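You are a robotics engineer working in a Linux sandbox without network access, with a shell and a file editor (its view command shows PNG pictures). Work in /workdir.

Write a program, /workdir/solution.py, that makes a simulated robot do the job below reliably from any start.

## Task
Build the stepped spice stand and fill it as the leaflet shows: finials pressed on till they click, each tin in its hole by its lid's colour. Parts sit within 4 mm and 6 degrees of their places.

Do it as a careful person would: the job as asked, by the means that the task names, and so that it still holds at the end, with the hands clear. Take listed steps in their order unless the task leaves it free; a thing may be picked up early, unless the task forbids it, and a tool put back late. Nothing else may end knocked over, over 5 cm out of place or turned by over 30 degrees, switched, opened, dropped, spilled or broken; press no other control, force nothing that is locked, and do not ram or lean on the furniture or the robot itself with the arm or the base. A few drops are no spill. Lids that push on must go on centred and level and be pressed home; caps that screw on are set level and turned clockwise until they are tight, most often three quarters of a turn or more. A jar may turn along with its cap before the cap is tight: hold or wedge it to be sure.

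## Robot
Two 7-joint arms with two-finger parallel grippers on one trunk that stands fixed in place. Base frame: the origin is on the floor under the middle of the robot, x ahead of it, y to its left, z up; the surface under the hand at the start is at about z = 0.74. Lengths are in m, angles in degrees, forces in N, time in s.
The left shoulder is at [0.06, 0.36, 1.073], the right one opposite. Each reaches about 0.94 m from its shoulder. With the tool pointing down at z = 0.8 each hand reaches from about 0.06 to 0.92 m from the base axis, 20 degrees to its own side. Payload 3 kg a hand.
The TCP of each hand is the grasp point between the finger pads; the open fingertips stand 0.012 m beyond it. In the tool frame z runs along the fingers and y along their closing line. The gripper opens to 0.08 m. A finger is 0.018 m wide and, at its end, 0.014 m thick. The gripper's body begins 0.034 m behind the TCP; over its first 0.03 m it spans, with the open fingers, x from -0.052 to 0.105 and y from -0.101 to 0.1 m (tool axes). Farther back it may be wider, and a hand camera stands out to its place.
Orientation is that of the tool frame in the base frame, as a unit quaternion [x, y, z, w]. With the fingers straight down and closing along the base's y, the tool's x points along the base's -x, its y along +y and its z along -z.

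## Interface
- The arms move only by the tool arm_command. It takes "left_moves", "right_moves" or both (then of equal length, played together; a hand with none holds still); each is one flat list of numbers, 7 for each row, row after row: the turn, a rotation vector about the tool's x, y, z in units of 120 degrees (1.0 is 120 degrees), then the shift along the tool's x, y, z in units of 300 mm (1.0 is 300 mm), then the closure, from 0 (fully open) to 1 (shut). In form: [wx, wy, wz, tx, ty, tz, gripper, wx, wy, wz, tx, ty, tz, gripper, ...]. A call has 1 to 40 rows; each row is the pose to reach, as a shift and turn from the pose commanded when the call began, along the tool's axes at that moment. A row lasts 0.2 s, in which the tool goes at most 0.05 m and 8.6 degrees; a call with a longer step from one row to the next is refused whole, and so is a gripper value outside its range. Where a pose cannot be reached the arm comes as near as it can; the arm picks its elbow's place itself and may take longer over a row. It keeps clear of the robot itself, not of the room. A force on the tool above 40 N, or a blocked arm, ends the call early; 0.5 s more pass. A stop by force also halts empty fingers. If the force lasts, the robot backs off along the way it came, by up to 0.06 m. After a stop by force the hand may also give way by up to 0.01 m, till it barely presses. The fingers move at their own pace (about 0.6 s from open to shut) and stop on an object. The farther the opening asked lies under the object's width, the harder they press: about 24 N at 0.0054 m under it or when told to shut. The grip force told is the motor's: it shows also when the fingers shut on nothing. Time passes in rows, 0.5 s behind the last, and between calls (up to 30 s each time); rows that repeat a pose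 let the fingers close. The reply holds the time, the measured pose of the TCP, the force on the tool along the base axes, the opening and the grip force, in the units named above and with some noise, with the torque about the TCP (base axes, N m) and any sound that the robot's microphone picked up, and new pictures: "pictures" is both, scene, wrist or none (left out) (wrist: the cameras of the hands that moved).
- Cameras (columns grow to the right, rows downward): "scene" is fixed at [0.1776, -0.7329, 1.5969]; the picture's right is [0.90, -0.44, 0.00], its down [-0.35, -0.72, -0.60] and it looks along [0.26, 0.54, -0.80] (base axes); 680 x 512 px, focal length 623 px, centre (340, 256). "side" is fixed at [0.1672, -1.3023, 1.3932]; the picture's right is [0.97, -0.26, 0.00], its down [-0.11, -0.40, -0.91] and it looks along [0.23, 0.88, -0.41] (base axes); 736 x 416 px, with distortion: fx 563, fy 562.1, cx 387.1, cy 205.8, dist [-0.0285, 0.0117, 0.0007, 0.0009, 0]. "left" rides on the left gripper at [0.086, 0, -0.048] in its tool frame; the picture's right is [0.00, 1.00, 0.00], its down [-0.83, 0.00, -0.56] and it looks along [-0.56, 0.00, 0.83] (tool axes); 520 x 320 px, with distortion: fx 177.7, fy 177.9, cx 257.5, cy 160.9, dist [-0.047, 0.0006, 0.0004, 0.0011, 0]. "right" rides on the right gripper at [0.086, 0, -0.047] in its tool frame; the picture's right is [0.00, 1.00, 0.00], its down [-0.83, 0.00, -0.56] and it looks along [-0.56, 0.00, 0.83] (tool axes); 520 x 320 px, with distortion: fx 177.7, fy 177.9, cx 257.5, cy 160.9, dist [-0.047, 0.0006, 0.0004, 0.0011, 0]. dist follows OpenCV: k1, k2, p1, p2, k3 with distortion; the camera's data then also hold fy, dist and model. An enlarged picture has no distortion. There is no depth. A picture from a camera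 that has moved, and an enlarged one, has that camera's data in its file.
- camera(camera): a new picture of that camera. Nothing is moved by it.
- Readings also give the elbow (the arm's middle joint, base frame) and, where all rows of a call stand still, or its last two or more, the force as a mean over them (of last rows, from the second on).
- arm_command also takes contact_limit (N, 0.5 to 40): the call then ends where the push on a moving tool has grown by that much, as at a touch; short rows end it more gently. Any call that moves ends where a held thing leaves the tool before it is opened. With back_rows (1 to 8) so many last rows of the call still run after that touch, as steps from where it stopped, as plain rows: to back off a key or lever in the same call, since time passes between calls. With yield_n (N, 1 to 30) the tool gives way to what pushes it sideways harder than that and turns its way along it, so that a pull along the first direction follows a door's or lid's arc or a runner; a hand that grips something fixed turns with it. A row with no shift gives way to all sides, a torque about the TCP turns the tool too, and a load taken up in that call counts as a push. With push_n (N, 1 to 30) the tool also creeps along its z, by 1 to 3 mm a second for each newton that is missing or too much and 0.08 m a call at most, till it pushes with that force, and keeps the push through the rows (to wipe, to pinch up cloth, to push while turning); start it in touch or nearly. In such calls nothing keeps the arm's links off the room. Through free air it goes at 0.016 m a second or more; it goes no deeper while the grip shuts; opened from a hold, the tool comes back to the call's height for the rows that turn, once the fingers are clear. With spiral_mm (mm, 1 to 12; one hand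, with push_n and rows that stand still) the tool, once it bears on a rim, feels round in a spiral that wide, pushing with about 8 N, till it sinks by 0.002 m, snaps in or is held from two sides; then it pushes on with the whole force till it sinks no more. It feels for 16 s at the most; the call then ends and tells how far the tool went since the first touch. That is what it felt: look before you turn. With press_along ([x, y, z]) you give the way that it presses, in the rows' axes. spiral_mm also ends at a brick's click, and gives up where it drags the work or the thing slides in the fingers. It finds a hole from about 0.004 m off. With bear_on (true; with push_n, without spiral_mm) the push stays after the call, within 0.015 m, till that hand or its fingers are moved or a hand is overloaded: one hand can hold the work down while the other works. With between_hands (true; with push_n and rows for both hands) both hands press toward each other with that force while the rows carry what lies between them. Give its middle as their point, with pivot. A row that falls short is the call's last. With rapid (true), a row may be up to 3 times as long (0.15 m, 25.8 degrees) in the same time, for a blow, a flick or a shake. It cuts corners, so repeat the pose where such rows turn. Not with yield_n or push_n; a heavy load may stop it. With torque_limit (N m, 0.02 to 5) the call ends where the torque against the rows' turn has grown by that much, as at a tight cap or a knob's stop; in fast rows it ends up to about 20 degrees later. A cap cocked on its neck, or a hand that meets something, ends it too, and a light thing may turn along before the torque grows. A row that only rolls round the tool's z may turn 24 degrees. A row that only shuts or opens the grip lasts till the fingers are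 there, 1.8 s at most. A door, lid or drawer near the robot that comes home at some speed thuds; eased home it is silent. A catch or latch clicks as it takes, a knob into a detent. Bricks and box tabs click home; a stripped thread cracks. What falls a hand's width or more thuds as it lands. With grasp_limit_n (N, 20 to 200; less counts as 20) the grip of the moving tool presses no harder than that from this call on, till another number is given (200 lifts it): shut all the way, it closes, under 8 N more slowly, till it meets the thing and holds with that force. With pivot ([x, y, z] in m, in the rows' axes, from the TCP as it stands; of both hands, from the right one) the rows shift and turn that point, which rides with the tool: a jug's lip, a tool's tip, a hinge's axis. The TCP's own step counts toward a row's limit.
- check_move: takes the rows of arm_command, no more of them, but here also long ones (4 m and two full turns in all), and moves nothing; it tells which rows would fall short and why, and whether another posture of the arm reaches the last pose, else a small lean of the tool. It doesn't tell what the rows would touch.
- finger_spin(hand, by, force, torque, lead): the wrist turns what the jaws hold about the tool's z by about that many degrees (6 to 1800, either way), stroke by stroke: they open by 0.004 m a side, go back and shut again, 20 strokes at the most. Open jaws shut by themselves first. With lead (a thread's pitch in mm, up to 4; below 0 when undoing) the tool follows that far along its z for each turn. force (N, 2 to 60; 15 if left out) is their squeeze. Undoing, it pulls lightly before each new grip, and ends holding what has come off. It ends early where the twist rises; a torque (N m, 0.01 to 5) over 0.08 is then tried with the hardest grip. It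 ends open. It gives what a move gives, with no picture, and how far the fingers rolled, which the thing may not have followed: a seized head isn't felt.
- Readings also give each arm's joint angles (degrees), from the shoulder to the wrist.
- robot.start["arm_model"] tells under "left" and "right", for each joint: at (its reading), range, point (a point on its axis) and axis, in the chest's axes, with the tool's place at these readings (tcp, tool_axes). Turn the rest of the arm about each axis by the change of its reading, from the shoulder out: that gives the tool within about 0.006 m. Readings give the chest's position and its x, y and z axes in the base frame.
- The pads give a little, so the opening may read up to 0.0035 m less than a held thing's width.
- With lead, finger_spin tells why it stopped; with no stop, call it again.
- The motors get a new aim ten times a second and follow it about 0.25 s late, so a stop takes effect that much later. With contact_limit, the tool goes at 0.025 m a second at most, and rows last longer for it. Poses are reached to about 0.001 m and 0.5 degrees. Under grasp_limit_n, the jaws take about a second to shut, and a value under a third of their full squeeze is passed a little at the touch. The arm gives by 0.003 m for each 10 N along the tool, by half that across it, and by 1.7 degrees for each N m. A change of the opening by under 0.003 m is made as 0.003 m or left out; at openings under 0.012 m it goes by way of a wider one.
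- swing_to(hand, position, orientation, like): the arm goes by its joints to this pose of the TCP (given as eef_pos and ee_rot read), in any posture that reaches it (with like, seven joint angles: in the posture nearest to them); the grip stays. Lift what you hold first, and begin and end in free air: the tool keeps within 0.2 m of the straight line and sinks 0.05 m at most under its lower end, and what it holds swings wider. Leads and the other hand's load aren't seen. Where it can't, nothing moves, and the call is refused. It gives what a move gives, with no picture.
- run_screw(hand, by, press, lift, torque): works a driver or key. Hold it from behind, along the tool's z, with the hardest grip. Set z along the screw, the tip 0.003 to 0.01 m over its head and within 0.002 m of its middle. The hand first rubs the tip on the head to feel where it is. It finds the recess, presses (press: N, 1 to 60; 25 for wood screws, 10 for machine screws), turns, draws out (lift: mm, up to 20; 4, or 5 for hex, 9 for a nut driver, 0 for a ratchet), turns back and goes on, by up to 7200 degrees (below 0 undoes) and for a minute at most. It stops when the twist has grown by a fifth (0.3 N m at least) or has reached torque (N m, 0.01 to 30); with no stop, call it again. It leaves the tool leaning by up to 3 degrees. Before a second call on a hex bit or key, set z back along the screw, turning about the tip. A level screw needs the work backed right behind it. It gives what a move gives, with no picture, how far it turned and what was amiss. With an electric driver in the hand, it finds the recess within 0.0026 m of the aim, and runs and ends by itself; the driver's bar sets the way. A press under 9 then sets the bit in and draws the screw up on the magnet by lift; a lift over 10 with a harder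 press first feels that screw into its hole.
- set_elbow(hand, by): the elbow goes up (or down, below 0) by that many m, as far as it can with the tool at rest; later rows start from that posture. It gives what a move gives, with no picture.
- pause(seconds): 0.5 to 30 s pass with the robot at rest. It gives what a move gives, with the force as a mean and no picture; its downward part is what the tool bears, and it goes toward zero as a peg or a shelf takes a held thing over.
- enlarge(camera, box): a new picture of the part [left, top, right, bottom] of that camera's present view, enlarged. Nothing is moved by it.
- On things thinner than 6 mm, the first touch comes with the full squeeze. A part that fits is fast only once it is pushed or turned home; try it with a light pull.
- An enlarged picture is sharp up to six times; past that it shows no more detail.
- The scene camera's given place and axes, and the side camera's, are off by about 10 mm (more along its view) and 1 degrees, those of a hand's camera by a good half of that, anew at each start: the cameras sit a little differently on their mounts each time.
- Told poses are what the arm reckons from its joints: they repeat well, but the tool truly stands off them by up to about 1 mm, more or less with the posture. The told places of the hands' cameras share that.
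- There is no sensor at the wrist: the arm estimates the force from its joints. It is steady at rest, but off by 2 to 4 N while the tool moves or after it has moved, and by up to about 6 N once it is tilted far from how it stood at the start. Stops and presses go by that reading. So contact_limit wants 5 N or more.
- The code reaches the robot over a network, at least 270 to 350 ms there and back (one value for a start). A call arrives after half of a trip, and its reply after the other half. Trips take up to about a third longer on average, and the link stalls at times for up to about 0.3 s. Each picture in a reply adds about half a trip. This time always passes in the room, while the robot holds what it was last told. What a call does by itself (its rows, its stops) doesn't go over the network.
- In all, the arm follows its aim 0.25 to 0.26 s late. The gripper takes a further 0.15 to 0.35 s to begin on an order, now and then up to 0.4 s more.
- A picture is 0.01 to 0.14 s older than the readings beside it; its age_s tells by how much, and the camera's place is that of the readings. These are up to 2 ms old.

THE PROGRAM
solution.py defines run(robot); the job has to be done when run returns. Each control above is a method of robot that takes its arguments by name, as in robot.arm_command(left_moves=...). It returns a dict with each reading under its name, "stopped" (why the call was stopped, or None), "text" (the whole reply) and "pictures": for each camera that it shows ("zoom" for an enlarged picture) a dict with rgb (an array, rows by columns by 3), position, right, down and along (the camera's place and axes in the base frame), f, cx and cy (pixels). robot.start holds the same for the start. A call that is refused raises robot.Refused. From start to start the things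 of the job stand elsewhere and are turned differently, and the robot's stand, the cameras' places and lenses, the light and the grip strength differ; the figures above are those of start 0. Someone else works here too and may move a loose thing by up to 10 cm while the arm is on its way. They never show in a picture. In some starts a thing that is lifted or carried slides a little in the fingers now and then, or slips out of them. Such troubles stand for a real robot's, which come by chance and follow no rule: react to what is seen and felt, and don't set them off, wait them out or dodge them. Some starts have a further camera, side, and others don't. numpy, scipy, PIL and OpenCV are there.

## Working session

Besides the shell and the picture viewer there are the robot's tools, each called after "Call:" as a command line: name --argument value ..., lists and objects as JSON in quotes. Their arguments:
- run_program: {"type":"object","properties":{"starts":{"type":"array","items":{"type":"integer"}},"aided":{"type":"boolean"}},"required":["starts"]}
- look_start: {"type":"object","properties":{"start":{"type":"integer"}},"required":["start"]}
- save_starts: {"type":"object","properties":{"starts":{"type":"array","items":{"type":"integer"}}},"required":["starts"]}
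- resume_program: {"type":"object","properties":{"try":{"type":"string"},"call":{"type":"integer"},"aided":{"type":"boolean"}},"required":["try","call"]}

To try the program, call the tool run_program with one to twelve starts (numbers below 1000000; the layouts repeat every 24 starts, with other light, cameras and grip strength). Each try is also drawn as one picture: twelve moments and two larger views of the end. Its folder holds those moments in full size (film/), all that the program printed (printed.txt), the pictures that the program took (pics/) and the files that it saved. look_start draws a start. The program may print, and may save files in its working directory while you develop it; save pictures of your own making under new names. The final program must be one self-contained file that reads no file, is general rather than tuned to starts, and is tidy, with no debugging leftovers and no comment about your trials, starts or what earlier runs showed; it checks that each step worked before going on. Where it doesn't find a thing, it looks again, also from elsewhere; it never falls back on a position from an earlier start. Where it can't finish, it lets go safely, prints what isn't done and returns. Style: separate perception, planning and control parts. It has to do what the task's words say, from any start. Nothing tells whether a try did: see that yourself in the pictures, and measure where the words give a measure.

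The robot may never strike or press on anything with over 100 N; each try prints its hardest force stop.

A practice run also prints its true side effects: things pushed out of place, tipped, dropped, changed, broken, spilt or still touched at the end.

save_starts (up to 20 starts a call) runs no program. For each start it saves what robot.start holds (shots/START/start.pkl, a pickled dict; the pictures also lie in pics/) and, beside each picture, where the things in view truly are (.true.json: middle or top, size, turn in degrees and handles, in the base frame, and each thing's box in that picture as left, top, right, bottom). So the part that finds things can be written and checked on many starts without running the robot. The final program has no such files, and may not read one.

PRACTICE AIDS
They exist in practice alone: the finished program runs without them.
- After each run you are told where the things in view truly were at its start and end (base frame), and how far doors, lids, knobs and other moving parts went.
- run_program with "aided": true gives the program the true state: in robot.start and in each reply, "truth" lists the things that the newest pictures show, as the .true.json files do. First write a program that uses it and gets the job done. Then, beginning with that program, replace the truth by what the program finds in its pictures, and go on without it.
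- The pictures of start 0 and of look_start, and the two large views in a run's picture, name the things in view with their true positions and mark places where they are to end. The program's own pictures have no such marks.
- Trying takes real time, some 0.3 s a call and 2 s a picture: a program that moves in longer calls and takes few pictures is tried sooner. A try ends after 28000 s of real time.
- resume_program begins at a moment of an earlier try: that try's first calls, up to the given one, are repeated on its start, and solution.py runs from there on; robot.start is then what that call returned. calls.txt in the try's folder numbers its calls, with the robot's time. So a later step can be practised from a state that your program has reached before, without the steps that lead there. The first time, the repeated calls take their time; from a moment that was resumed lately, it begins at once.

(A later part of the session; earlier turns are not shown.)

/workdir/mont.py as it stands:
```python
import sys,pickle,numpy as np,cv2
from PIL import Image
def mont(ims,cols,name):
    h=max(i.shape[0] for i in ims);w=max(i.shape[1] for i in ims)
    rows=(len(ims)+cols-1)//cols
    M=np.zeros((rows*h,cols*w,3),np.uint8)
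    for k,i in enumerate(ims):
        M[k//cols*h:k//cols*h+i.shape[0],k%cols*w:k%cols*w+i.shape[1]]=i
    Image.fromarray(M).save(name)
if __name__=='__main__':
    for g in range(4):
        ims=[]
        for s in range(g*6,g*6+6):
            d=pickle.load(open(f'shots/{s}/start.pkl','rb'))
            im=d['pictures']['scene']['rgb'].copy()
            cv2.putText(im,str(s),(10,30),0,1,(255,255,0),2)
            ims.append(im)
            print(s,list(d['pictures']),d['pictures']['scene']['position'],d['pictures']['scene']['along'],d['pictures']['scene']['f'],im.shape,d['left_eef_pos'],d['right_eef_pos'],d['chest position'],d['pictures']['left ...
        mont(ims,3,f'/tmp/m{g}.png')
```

View /tmp/m2.png

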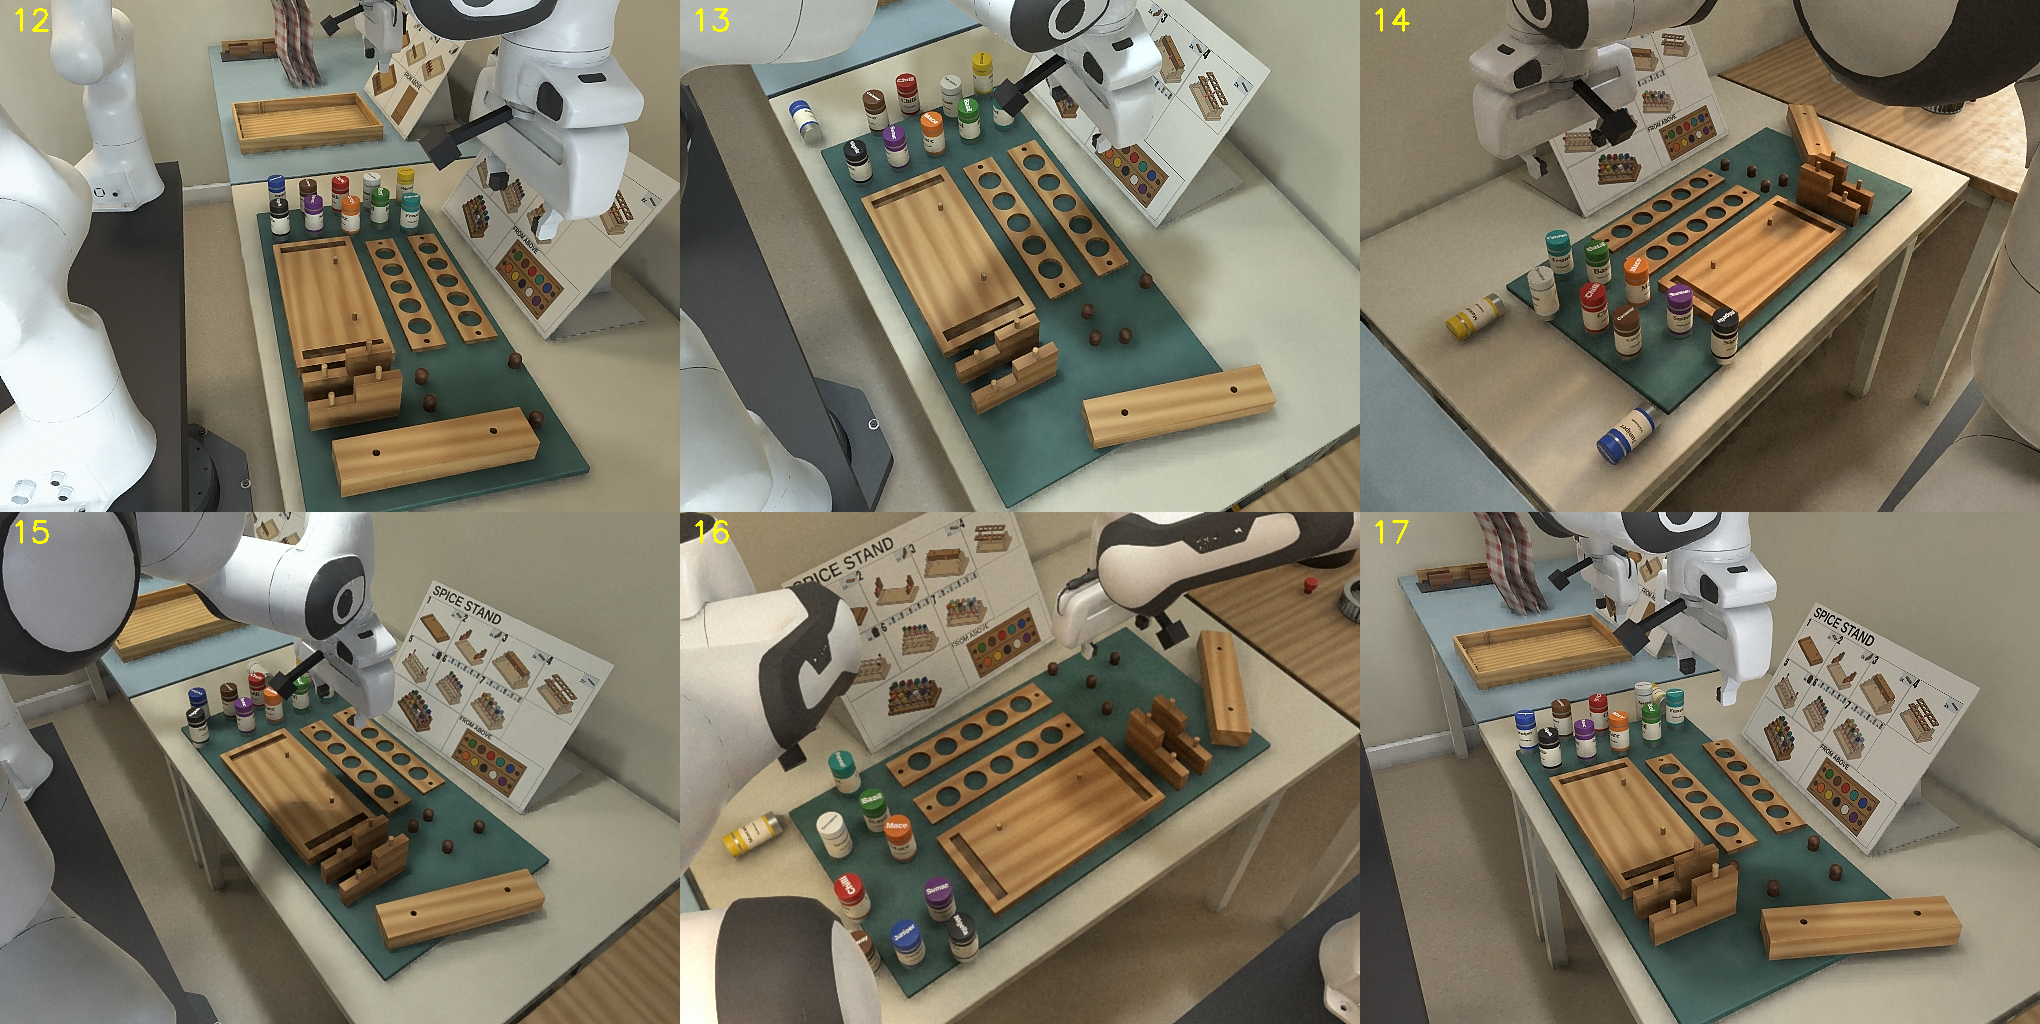

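```bash
cd /workdir; cat > solution.py <<'E'
import numpy as np
from PIL import Image
def run(robot):
    r=robot.enlarge(camera='scene',box=[430,110,680,410])
    print(r['text'])
    for k,v in r['pictures'].items(): print(k,{a:(b if a!='rgb' else b.shape) for a,b in v.items()})
    r=robot.enlarge(camera='scene',box=[490,120,610,240])
    r=robot.enlarge(camera='scene',box=[560,190,680,310])
    r=robot.enlarge(camera='scene',box=[440,180,560,300])
    r=robot.enlarge(camera='scene',box=[470,270,590,390])
    r=robot.enlarge(camera='scene',box=[240,270,360,390])
    r=robot.enlarge(camera='scene',box=[340,270,460,390])
    r=robot.enlarge(camera='scene',box=[240,130,420,250])
    r=robot.enlarge(camera='right',box=[130,0,390,160])
    for k,v in r['pictures'].items(): print(k,{a:(b if a!='rgb' else b.shape) for a,b in v.items()})
    r=robot.enlarge(camera='right',box=[0,0,520,320])
    for k,v in r['pictures'].items(): print(k,{a:(b if a!='rgb' else b.shape) for a,b in v.items()})
    r=robot.enlarge(camera='right',box=[200,100,260,160])
    for k,v in r['pictures'].items(): print(k,{a:(b if a!='rgb' else b.shape) for a,b in v.items()})
    print(r['text'])
E
```

```text
(no output)
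```

Call:
run_program --starts '[1]'

```text
start 1: the program ran to its end; ended at 6 s after 11 calls; force stops 0; side effects: none; picture: runs/003_start1/film.png
truly, at the start (base frame, m): rack plinth middle [0.456, -0.049, 0.769], turned -91.0 degrees; stepped side middle [0.442, -0.249, 0.799], turned -91.0 degrees; stepped side middle [0.441, -0.299, 0.799], turned -91.0 degrees; riser block middle [0.503, -0.449, 0.768], turned -152.0 degrees; holed rail middle [0.589, -0.052, 0.756], turned -91.0 degrees; holed rail middle [0.675, -0.054, 0.756], turned -91.0 degrees; basil tin middle [0.611, 0.161, 0.792], turned -106.0 degrees; caraway tin middle [0.454, 0.247, 0.792], turned -56.0 degrees; chilli tin middle [0.533, 0.255, 0.792], turned -87.0 degrees; fennel tin middle [0.703, 0.15, 0.792], turned 94.0 degrees; juniper tin middle [0.371, 0.261, 0.792], turned -168.0 degrees; mace tin middle [0.537, 0.19, 0.792], turned -21.0 degrees; mustard tin middle [0.7, 0.26, 0.792], turned 25.0 degrees; nigella tin middle [0.413, 0.15, 0.792], turned 90.0 degrees; sesame tin middle [0.613, 0.254, 0.792], turned 132.0 degrees; sumac tin middle [0.475, 0.164, 0.792], turned -106.0 degrees
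truly, at the end (base frame, m): rack plinth middle [0.456, -0.049, 0.769], turned -91.0 degrees; stepped side middle [0.442, -0.249, 0.799], turned -91.0 degrees; stepped side middle [0.441, -0.299, 0.799], turned -91.0 degrees; riser block middle [0.503, -0.449, 0.768], turned -152.0 degrees; holed rail middle [0.589, -0.052, 0.756], turned -91.0 degrees; holed rail middle [0.675, -0.054, 0.756], turned -91.0 degrees; basil tin middle [0.611, 0.161, 0.792], turned -106.0 degrees; caraway tin middle [0.454, 0.247, 0.792], turned -56.0 degrees; chilli tin middle [0.533, 0.255, 0.792], turned -87.0 degrees; fennel tin middle [0.703, 0.15, 0.792], turned 94.0 degrees; juniper tin middle [0.371, 0.261, 0.792], turned -168.0 degrees; mace tin middle [0.537, 0.19, 0.792], turned -21.0 degrees; mustard tin middle [0.7, 0.26, 0.792], turned 25.0 degrees; nigella tin middle [0.413, 0.15, 0.792], turned 90.0 degrees; sesame tin middle [0.613, 0.254, 0.792], turned 132.0 degrees; sumac tin middle [0.475, 0.164, 0.792], turned -106.0 degrees
1.71 times; it has an f, cx and cy of its own
zoom {'position': array([ 0.4402, -0.874 ,  1.41  ]), 'right': array([ 0.9924, -0.1228,  0.    ]), 'down': array([-0.0754, -0.6099, -0.7889]), 'along': array([ 0.0969,  0.7829, -0.6145]), 'f': 888.9, 'cx': 99.7, 'cy': 249.2, 'age_s': 0.041, 'rgb': (512, 680, 3)}
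zoom {'position': array([ 0.4111, -0.2103,  1.1314]), 'right': array([-1.5e-03,  1.0e+00,  5.0e-04]), 'down': array([0.8266, 0.0009, 0.5628]), 'along': array([ 0.5628,  0.0012, -0.8266]), 'f': 329.4, 'cx': 255.7, 'cy': 322.3, 'age_s': 0.035, 'rgb': (321, 520, 3)}
zoom {'position': array([ 0.4111, -0.2103,  1.1314]), 'right': array([-1.5e-03,  1.0e+00,  5.0e-04]), 'down': array([0.8266, 0.0009, 0.5628]), 'along': array([ 0.5628,  0.0012, -0.8266]), 'f': 140.3, 'cx': 259.8, 'cy': 162.4, 'age_s': 0.045, 'rgb': (321, 520, 3)}
zoom {'position': array([ 0.4111, -0.2103,  1.1314]), 'right': array([-1.5e-03,  1.0e+00,  5.0e-04]), 'down': array([0.8266, 0.0009, 0.5628]), 'along': array([ 0.5628,  0.0012, -0.8266]), 'f': 941.7, 'cx': 407.4, 'cy': 325.9, 'age_s': 0.023, 'rgb': (321, 520, 3)}
5.30 times; it has an f, cx and cy of its own
```

```bash
cd /workdir; ls runs/003_start1 runs/003_start1/pics; cat runs/003_start1/calls.txt; python3 -c "
from mont import *
import glob
f=sorted(glob.glob('runs/003_start1/pics/*zoom*.png'));print(f)
mont([np.array(Image.open(x).convert('RGB')) for x in f[:6]],3,'/tmp/a.png')
"
```

```text
runs/003_start1:
calls.txt
film
film.png
pics
printed.txt
solution.py

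runs/003_start1/pics:
000_left.json
000_left.png
000_right.json
000_right.png
000_scene.json
000_scene.png
000_side.json
000_side.png
001_zoom.json
001_zoom.png
002_zoom.json
002_zoom.png
003_zoom.json
003_zoom.png
004_zoom.json
004_zoom.png
005_zoom.json
005_zoom.png
006_zoom.json
006_zoom.png
007_zoom.json
007_zoom.png
008_zoom.json
008_zoom.png
009_zoom.json
009_zoom.png
010_zoom.json
010_zoom.png
011_zoom.json
011_zoom.png
1 0.2 s enlarge
2 0.7 s enlarge
3 1.2 s enlarge
4 1.8 s enlarge
5 2.3 s enlarge
6 2.8 s enlarge
7 3.3 s enlarge
8 3.9 s enlarge
9 4.4 s enlarge
10 4.9 s enlarge
11 5.4 s enlarge
['runs/003_start1/pics/001_zoom.png', 'runs/003_start1/pics/002_zoom.png', 'runs/003_start1/pics/003_zoom.png', 'runs/003_start1/pics/004_zoom.png', 'runs/003_start1/pics/005_zoom.png', 'runs/003_start1/pics/006_zoom.png', 'runs/003_start1/pics/007_zoom.png', 'runs/003_start1/pics/008_zoom.png', 'runs/003_start1/pics/009_zoom.png', 'runs/003_start1/pics/010_zoom.png', 'runs/003_start1/pics/011_zoom.png']
```

View /tmp/a.png

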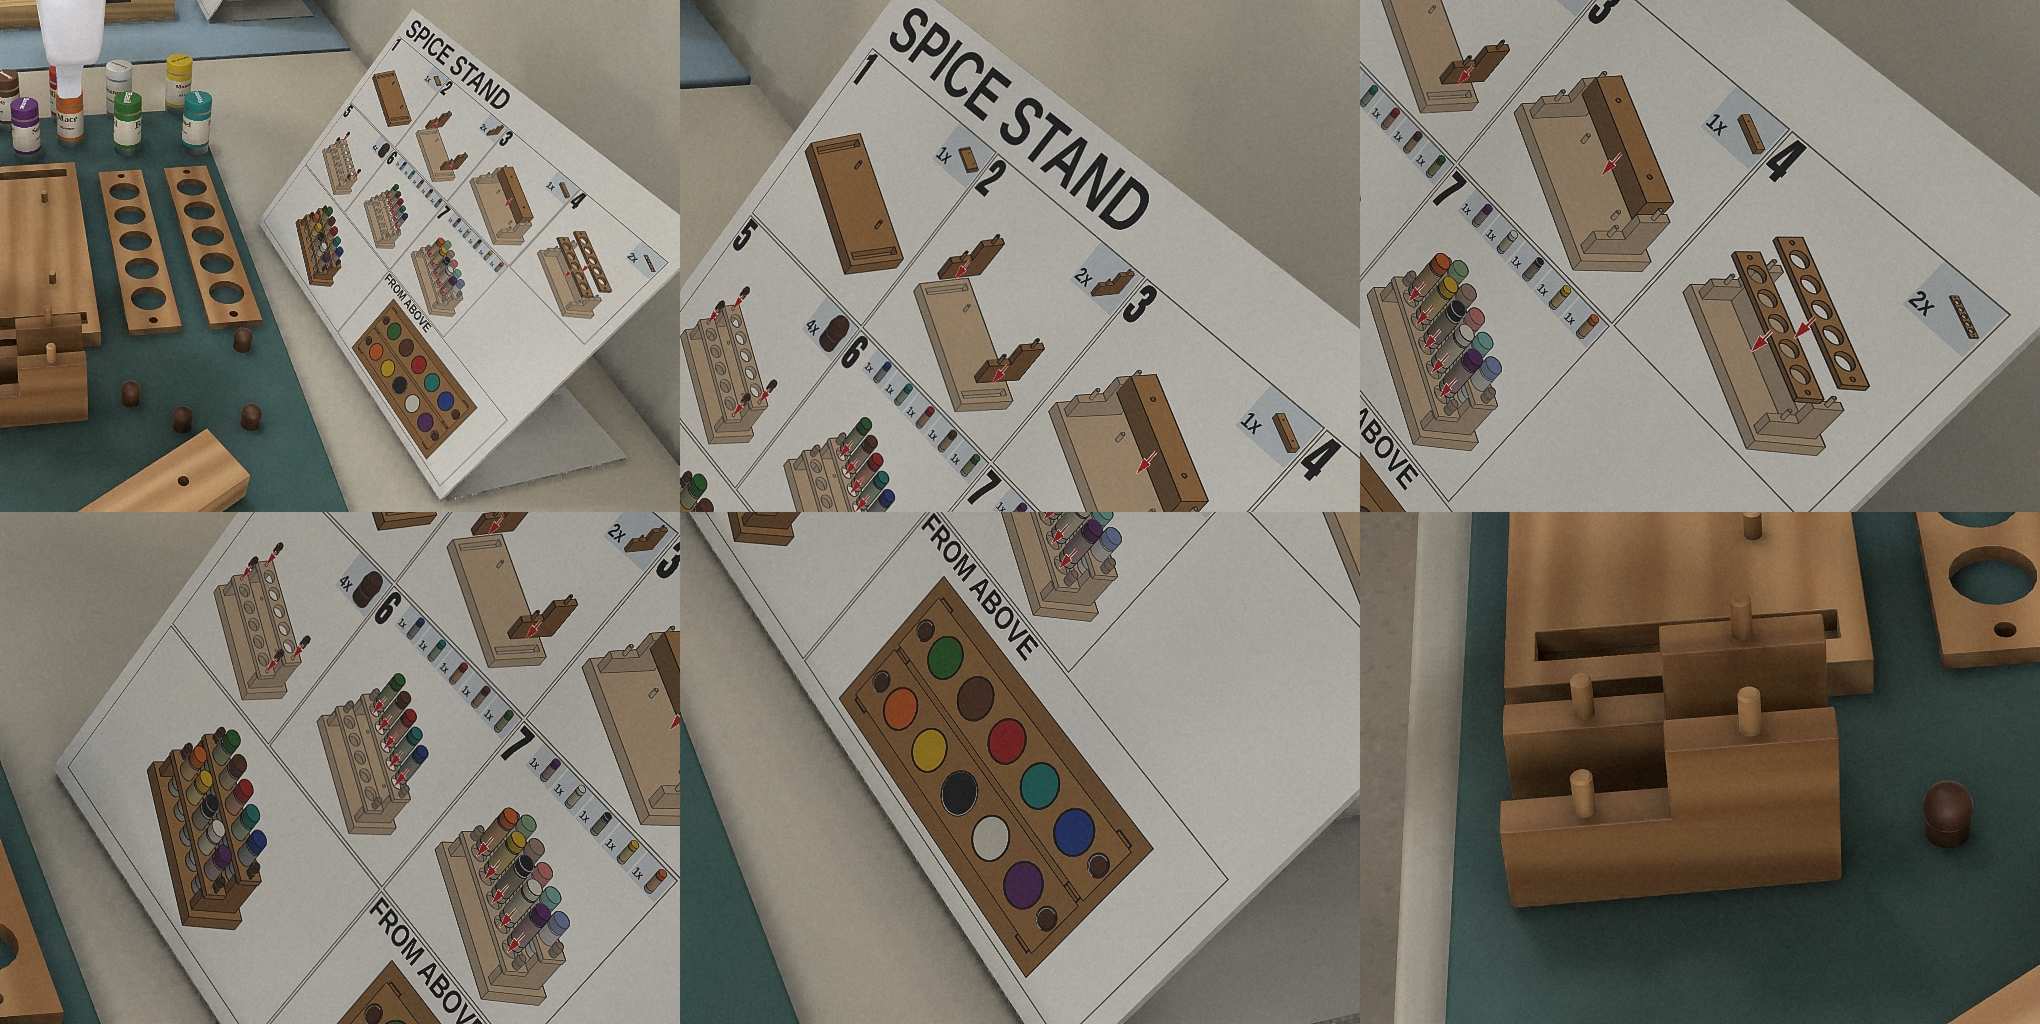

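```bash
mkdir -p /workdir/dev; cd /workdir; cat > dev/base0.py <<'E'
import numpy as np, pickle, os
from scipy.spatial.transform import Rotation as Rot
R0=np.diag([-1.,1,-1])
def rz(a): return Rot.from_euler('z',a,degrees=True).as_matrix()
def ry(a): return Rot.from_euler('y',a,degrees=True).as_matrix()
def rx(a): return Rot.from_euler('x',a,degrees=True).as_matrix()
def down(yaw,tilt=0): return rz(yaw)@ry(tilt)@R0
CAM=np.array([.086,0,-.0475])
LOG=[]
class Arm:
    def __init__(s,robot,name):
        s.r=robot;s.n=name;s.grip=0.;s.upd(robot.start)
    def upd(s,d):
        s.d=d
        s.p=np.array(d[s.n+'_eef_pos']);s.R=Rot.from_quat(d[s.n+'_ee_rot']).as_matrix()
        s.f=np.array(d[s.n+'_wrist_force']);s.w=d[s.n+'_gripper_width'];s.q=d[s.n+'_joint angles']
    def rows(s,p,R,step=.04,turn=8,hold=1):
        dp=s.R.T@(np.array(p)-s.p);dr=Rot.from_matrix(s.R.T@R).as_rotvec(degrees=True)
        n=int(max(1,np.ceil(np.linalg.norm(dp)/step),np.ceil(np.linalg.norm(dr)/turn)))
        return [[*(dr*min(1,k/n)/120),*(dp*min(1,k/n)/.3),s.grip] for k in range(1,n+1+hold)]
    def go(s,p,R=None,step=.04,turn=8,hold=1,**kw):
        R=s.R if R is None else R
        rows=s.rows(p,R,step,turn,hold)
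        d=s.r.arm_command(**{s.n+'_moves':[float(x) for r in rows for x in r]},**kw)
        s.upd(d)
        print(s.n,'t',d['t'],'err mm',np.round((s.p-p)*1e3,1),'deg',np.round(Rot.from_matrix(s.R@R.T).as_rotvec(degrees=True),2),'F',s.f,'w',s.w,'stop',d['stopped'])
        return d
    def setgrip(s,w,n=1,**kw):
        s.grip=float(np.clip(1-w/.08,0,1))
        d=s.r.arm_command(**{s.n+'_moves':[0,0,0,0,0,0,s.grip]*n},**kw);s.upd(d)
        print(s.n,'grip t',d['t'],s.w,d[s.n+'_grip_force'],s.f)
        return d
    def cam_to(s,c,R,**kw): return s.go(np.array(c)-R@CAM,R,**kw)
    def snap(s,tag,box=None):
        d=s.r.camera(camera=s.n) if box is None else s.r.enlarge(camera=s.n,box=[int(b) for b in box])
        pic=list(d['pictures'].values())[0]
        LOG.append(dict(tag=tag,arm=s.n,pic=pic,p=s.p.copy(),R=s.R.copy(),w=s.w,q=s.q))
        return pic
    def zoom(s,tag,pt,half):
        import cv2
        P=s.r.start['pictures'][s.n]
        p0=np.array(s.r.start[s.n+'_eef_pos']);Rs=Rot.from_quat(s.r.start[s.n+'_ee_rot']).as_matrix()
        Rc=s.R@Rs.T@np.c_[P['right'],P['down'],P['along']];c=s.p+s.R@Rs.T@(P['position']-p0)
        x=Rc.T@(np.array(pt)-c)
        uv=cv2.projectPoints(x[None],np.zeros(3),np.zeros(3),np.array([[P['f'],0,P['cx']],[0,P['fy'],P['cy']],[0,0,1]]),P['dist'])[0].ravel()
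        hw=max(44,half*P['f']/x[2]);hh=hw*320/520
        u=np.clip(uv[0],hw,520-hw);v=np.clip(uv[1],hh,320-hh)
        return s.snap(tag,[u-hw,v-hh,u+hw,v+hh])
def save(): pickle.dump(LOG,open('log.pkl','wb'))
E
cat > dev/e1.py <<'E'
def run(robot):
    print(os.getcwd(),os.listdir('.'),os.cpu_count())
    L=Arm(robot,'left');A=Arm(robot,'right')
    L.go([.45,.42,1.1],down(0))
    print(L.d['text'])
    A.zoom('fingers',A.p,.06)
    A.snap('fingerL',[140,190,230,260]);A.snap('fingerR',[290,190,380,260])
    T=np.array([.63,-.053,.761])
    for yaw,tilt,off in [(0,34,[0,0,.22]),(0,34,[0,.06,.22]),(0,34,[-.06,0,.3]),(0,0,[-.12,0,.22]),(90,34,[0,0,.22]),(90,0,[0,-.12,.22]),(150,20,[.04,-.03,.22]),(60,20,[0,-.05,.2]),(-60,20,[0,.05,.22])]:
        A.cam_to(T+off,down(yaw,tilt),hold=2)
        A.zoom('rails',T,.19)
    A.cam_to([.59,.03,.761+.16],down(0,34),hold=2);A.zoom('railend',[.591,.06,.761],.06)
    A.cam_to([.456,-.049,1.02],down(0,34),hold=2);A.zoom('plinth',[.456,-.049,.772],.19)
    A.cam_to([.456,.085,.96],down(0,34),hold=2);A.zoom('slot',[.458,.085,.772],.13)
    A.cam_to([.36,-.049,.97],down(0,10),hold=2);A.zoom('plinth',[.456,-.049,.772],.2);A.zoom('pin',[.488,.02,.78],.03)
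    A.cam_to([.44,-.275,1.02],down(0,34),hold=2);A.zoom('sides',[.44,-.275,.81],.12)
    A.cam_to([.44,-.47,.97],down(90,0),hold=2);A.zoom('sides',[.44,-.3,.8],.09)
    A.cam_to([.503,-.449,1.0],down(110,34),hold=2);A.zoom('riser',[.503,-.449,.78],.16)
    A.cam_to([.52,-.29,.93],down(0,0),hold=2);A.snap('fin');A.zoom('fin',[.6,-.29,.76],.08)
    for r in ([430,110,680,410],[200,100,500,400]):
        robot.enlarge(camera='scene',box=r)
    robot.camera(camera='side')
    save()
E
cat dev/base0.py dev/e1.py > solution.py
```

```text
(no output)
```

Call:
run_program --starts '[1]'

```text
start 1: the program ran to its end; ended at 62 s after 43 calls; force stops 0; side effects: none; picture: runs/004_start1/film.png
truly, at the start (base frame, m): rack plinth middle [0.456, -0.049, 0.769], turned -91.0 degrees; stepped side middle [0.442, -0.249, 0.799], turned -91.0 degrees; stepped side middle [0.441, -0.299, 0.799], turned -91.0 degrees; riser block middle [0.503, -0.449, 0.768], turned -152.0 degrees; holed rail middle [0.589, -0.052, 0.756], turned -91.0 degrees; holed rail middle [0.675, -0.054, 0.756], turned -91.0 degrees; basil tin middle [0.611, 0.161, 0.792], turned -106.0 degrees; caraway tin middle [0.454, 0.247, 0.792], turned -56.0 degrees; chilli tin middle [0.533, 0.255, 0.792], turned -87.0 degrees; fennel tin middle [0.703, 0.15, 0.792], turned 94.0 degrees; juniper tin middle [0.371, 0.261, 0.792], turned -168.0 degrees; mace tin middle [0.537, 0.19, 0.792], turned -21.0 degrees; mustard tin middle [0.7, 0.26, 0.792], turned 25.0 degrees; nigella tin middle [0.413, 0.15, 0.792], turned 90.0 degrees; sesame tin middle [0.613, 0.254, 0.792], turned 132.0 degrees; sumac tin middle [0.475, 0.164, 0.792], turned -106.0 degrees
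truly, at the end (base frame, m): rack plinth middle [0.456, -0.049, 0.769], turned -91.0 degrees; stepped side middle [0.442, -0.249, 0.799], turned -91.0 degrees; stepped side middle [0.441, -0.299, 0.799], turned -91.0 degrees; riser block middle [0.503, -0.449, 0.768], turned -152.0 degrees; holed rail middle [0.589, -0.052, 0.756], turned -91.0 degrees; holed rail middle [0.675, -0.054, 0.756], turned -91.0 degrees; basil tin middle [0.611, 0.161, 0.792], turned -106.0 degrees; caraway tin middle [0.454, 0.247, 0.792], turned -56.0 degrees; chilli tin middle [0.533, 0.255, 0.792], turned -87.0 degrees; fennel tin middle [0.703, 0.15, 0.792], turned 94.0 degrees; juniper tin middle [0.371, 0.261, 0.792], turned -168.0 degrees; mace tin middle [0.537, 0.19, 0.792], turned -21.0 degrees; mustard tin middle [0.7, 0.26, 0.792], turned 25.0 degrees; nigella tin middle [0.413, 0.15, 0.792], turned 90.0 degrees; sesame tin middle [0.613, 0.254, 0.792], turned 132.0 degrees; sumac tin middle [0.475, 0.164, 0.792], turned -106.0 degrees
] 2
left t 2.1 err mm [-0.4 -0.1 -0.1] deg [0. 0. 0.] F [ 0.2 -1.6  0.6] w 0.08 stop None
t: 2.1
left_eef_pos: [0.4496, 0.4199, 1.0999]
left_ee_rot: [0.0, 1.0, 0.0, 0.0]
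left_wrist_force: [0.2, -1.6, 0.6]
left_wrist_torque: [0.02, -0.08, -0.02]
left_gripper_width: 0.08
left_grip_force: 0.1
left_joint angles: [-1.4, -28.6, -6.5, 142.7, -3.4, 65.7, -5.8]
left_elbow: [-0.019, 0.367, 1.3901]
right_eef_pos: [0.4979, -0.2102, 1.0843]
right_ee_rot: [-0.001, 1.0, 0.0, 0.0]
right_wrist_force: [0.4, 0.8, -0.3]
right_wrist_torque: [-0.08, 0.0, 0.05]
right_gripper_width: 0.08
right_grip_force: 0.1
right_joint angles: [9.8, -15.3, 8.5, 133.3, 2.5, 61.9, 16.8]
right_elbow: [0.053, -0.3489, 1.399]
left joints allow a turn about the tool's z of: [250.0, -180.0]
chest position: [0.0, -0.0001, 1.073]
chest axes: [[1.0, 0.0002, 0.0], [-0.0002, 1.0, 0.0], [0.0, 0.0, 1.0]]
right t 6.8 err mm [-0.2 -0.6 -0.7] deg [ 0.19 -0.17 -0.18] F [ 1.5  0.1 -0.7] w 0.08 stop None
right t 8.4 err mm [ -1.8 -51.9  -0.5] deg [ 0.19 -0.28 -0.18] F [ 2.1  1.6 -0.5] w 0.08 stop None
right t 11.0 err mm [-0.2  0.4  0.5] deg [0.   0.19 0.  ] F [ 4.7 -0.8  0. ] w 0.08 stop None
right t 13.7 err mm [0.  0.1 0. ] deg [-0.11  0.23  0.23] F [1.1 0.1 1.2] w 0.08 stop None
right t 17.9 err mm [ 0.6 -0.5  0.3] deg [-0.13 -0.12 -0.13] F [-0.3 -1.2  0.3] w 0.08 stop None
right t 20.7 err mm [-0.1 -0.3  0.1] deg [-0.24 -0.08  0.16] F [-1.4  1.1  0.2] w 0.08 stop None
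right t 24.1 err mm [-0.2  0.5 -0.3] deg [ 0.05  0.07 -0.24] F [-1.6 -1.1  0.5] w 0.08 stop None
right t 28.2 err mm [ 0.1  0.3 -0.1] deg [ 0.26 -0.06 -0.12] F [-0.1 -1.6 -0.2] w 0.08 stop None
right t 33.0 err mm [ 0.  -0.4  0.1] deg [-0.    0.21 -0.02] F [-0.5  0.1 -0.2] w 0.08 stop None
right t 36.4 err mm [-0.6  0.  -0.4] deg [-0.04 -0.28  0.25] F [ 2.  -1.2 -0.1] w 0.08 stop None
right t 39.3 err mm [ 0.5  0.  -0. ] deg [-0.04 -0.06  0.25] F [ 0.7  0.7 -1.1] w 0.08 stop None
right t 41.8 err mm [0.6 0.2 1. ] deg [ 0.01  0.08 -0.36] F [ 1.6  0.8 -0.1] w 0.08 stop None
right t 44.4 err mm [ 0.4 -0.3 -0.1] deg [ 0.   -0.02  0.  ] F [-0.7  0.9  1.6] w 0.08 stop None
right t 47.9 err mm [ 0.2 -0.1 -0.1] deg [-0.04  0.08  0.25] F [ 2.2 -0.7  0.9] w 0.08 stop None
right t 52.0 err mm [0.  0.2 0.1] deg [-0.08 -0.08 -0.16] F [-2.  -0.9  0. ] w 0.08 stop None
right t 54.8 err mm [-0.2 -0.1 -0.2] deg [ 0.08  0.09 -0.26] F [-0.2 -2.7 -0.2] w 0.08 stop None
right t 59.5 err mm [-0.2  0.4 -0. ] deg [ 0.23 -0.11  0.23] F [-0.7 -0.4  0.7] w 0.08 stop None
```

```bash
cd /workdir; ls runs/004_start1; head -3 runs/004_start1/printed.txt; python3 -c "
from mont import *
L=pickle.load(open('runs/004_start1/log.pkl','rb'))
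print([(i,l['tag'],l['pic']['f']) for i,l in enumerate(L)])
mont([l['pic']['rgb'] for l in L[:12]],4,'/tmp/a.png')
mont([l['pic']['rgb'] for l in L[12:]],4,'/tmp/b.png')
"
```

```text
calls.txt
film
film.png
log.pkl
pics
printed.txt
solution.py
/workdir/runs/004_start1 ['.link', 'solution.py', 'printed.txt', 'pics'] 2
left t 2.1 err mm [-0.4 -0.1 -0.1] deg [0. 0. 0.] F [ 0.2 -1.6  0.6] w 0.08 stop None
t: 2.1
[(0, 'fingers', 353.3), (1, 'fingerL', 773.0), (2, 'fingerR', 775.2), (3, 'rails', 283.8), (4, 'rails', 283.8), (5, 'rails', 395.7), (6, 'rails', 326.5), (7, 'rails', 285.0), (8, 'rails', 326.5), (9, 'rails', 291.8), (10, 'rails', 259.1), (11, 'rails', 288.3), (12, 'railend', 685.1), (13, 'plinth', 325.2), (14, 'slot', 366.6), (15, 'plinth', 267.9), (16, 'pin', 1030.0), (17, 'sides', 445.0), (18, 'sides', 674.2), (19, 'riser', 343.6), (20, 'fin', 177.7), (21, 'fin', 589.2)]
```

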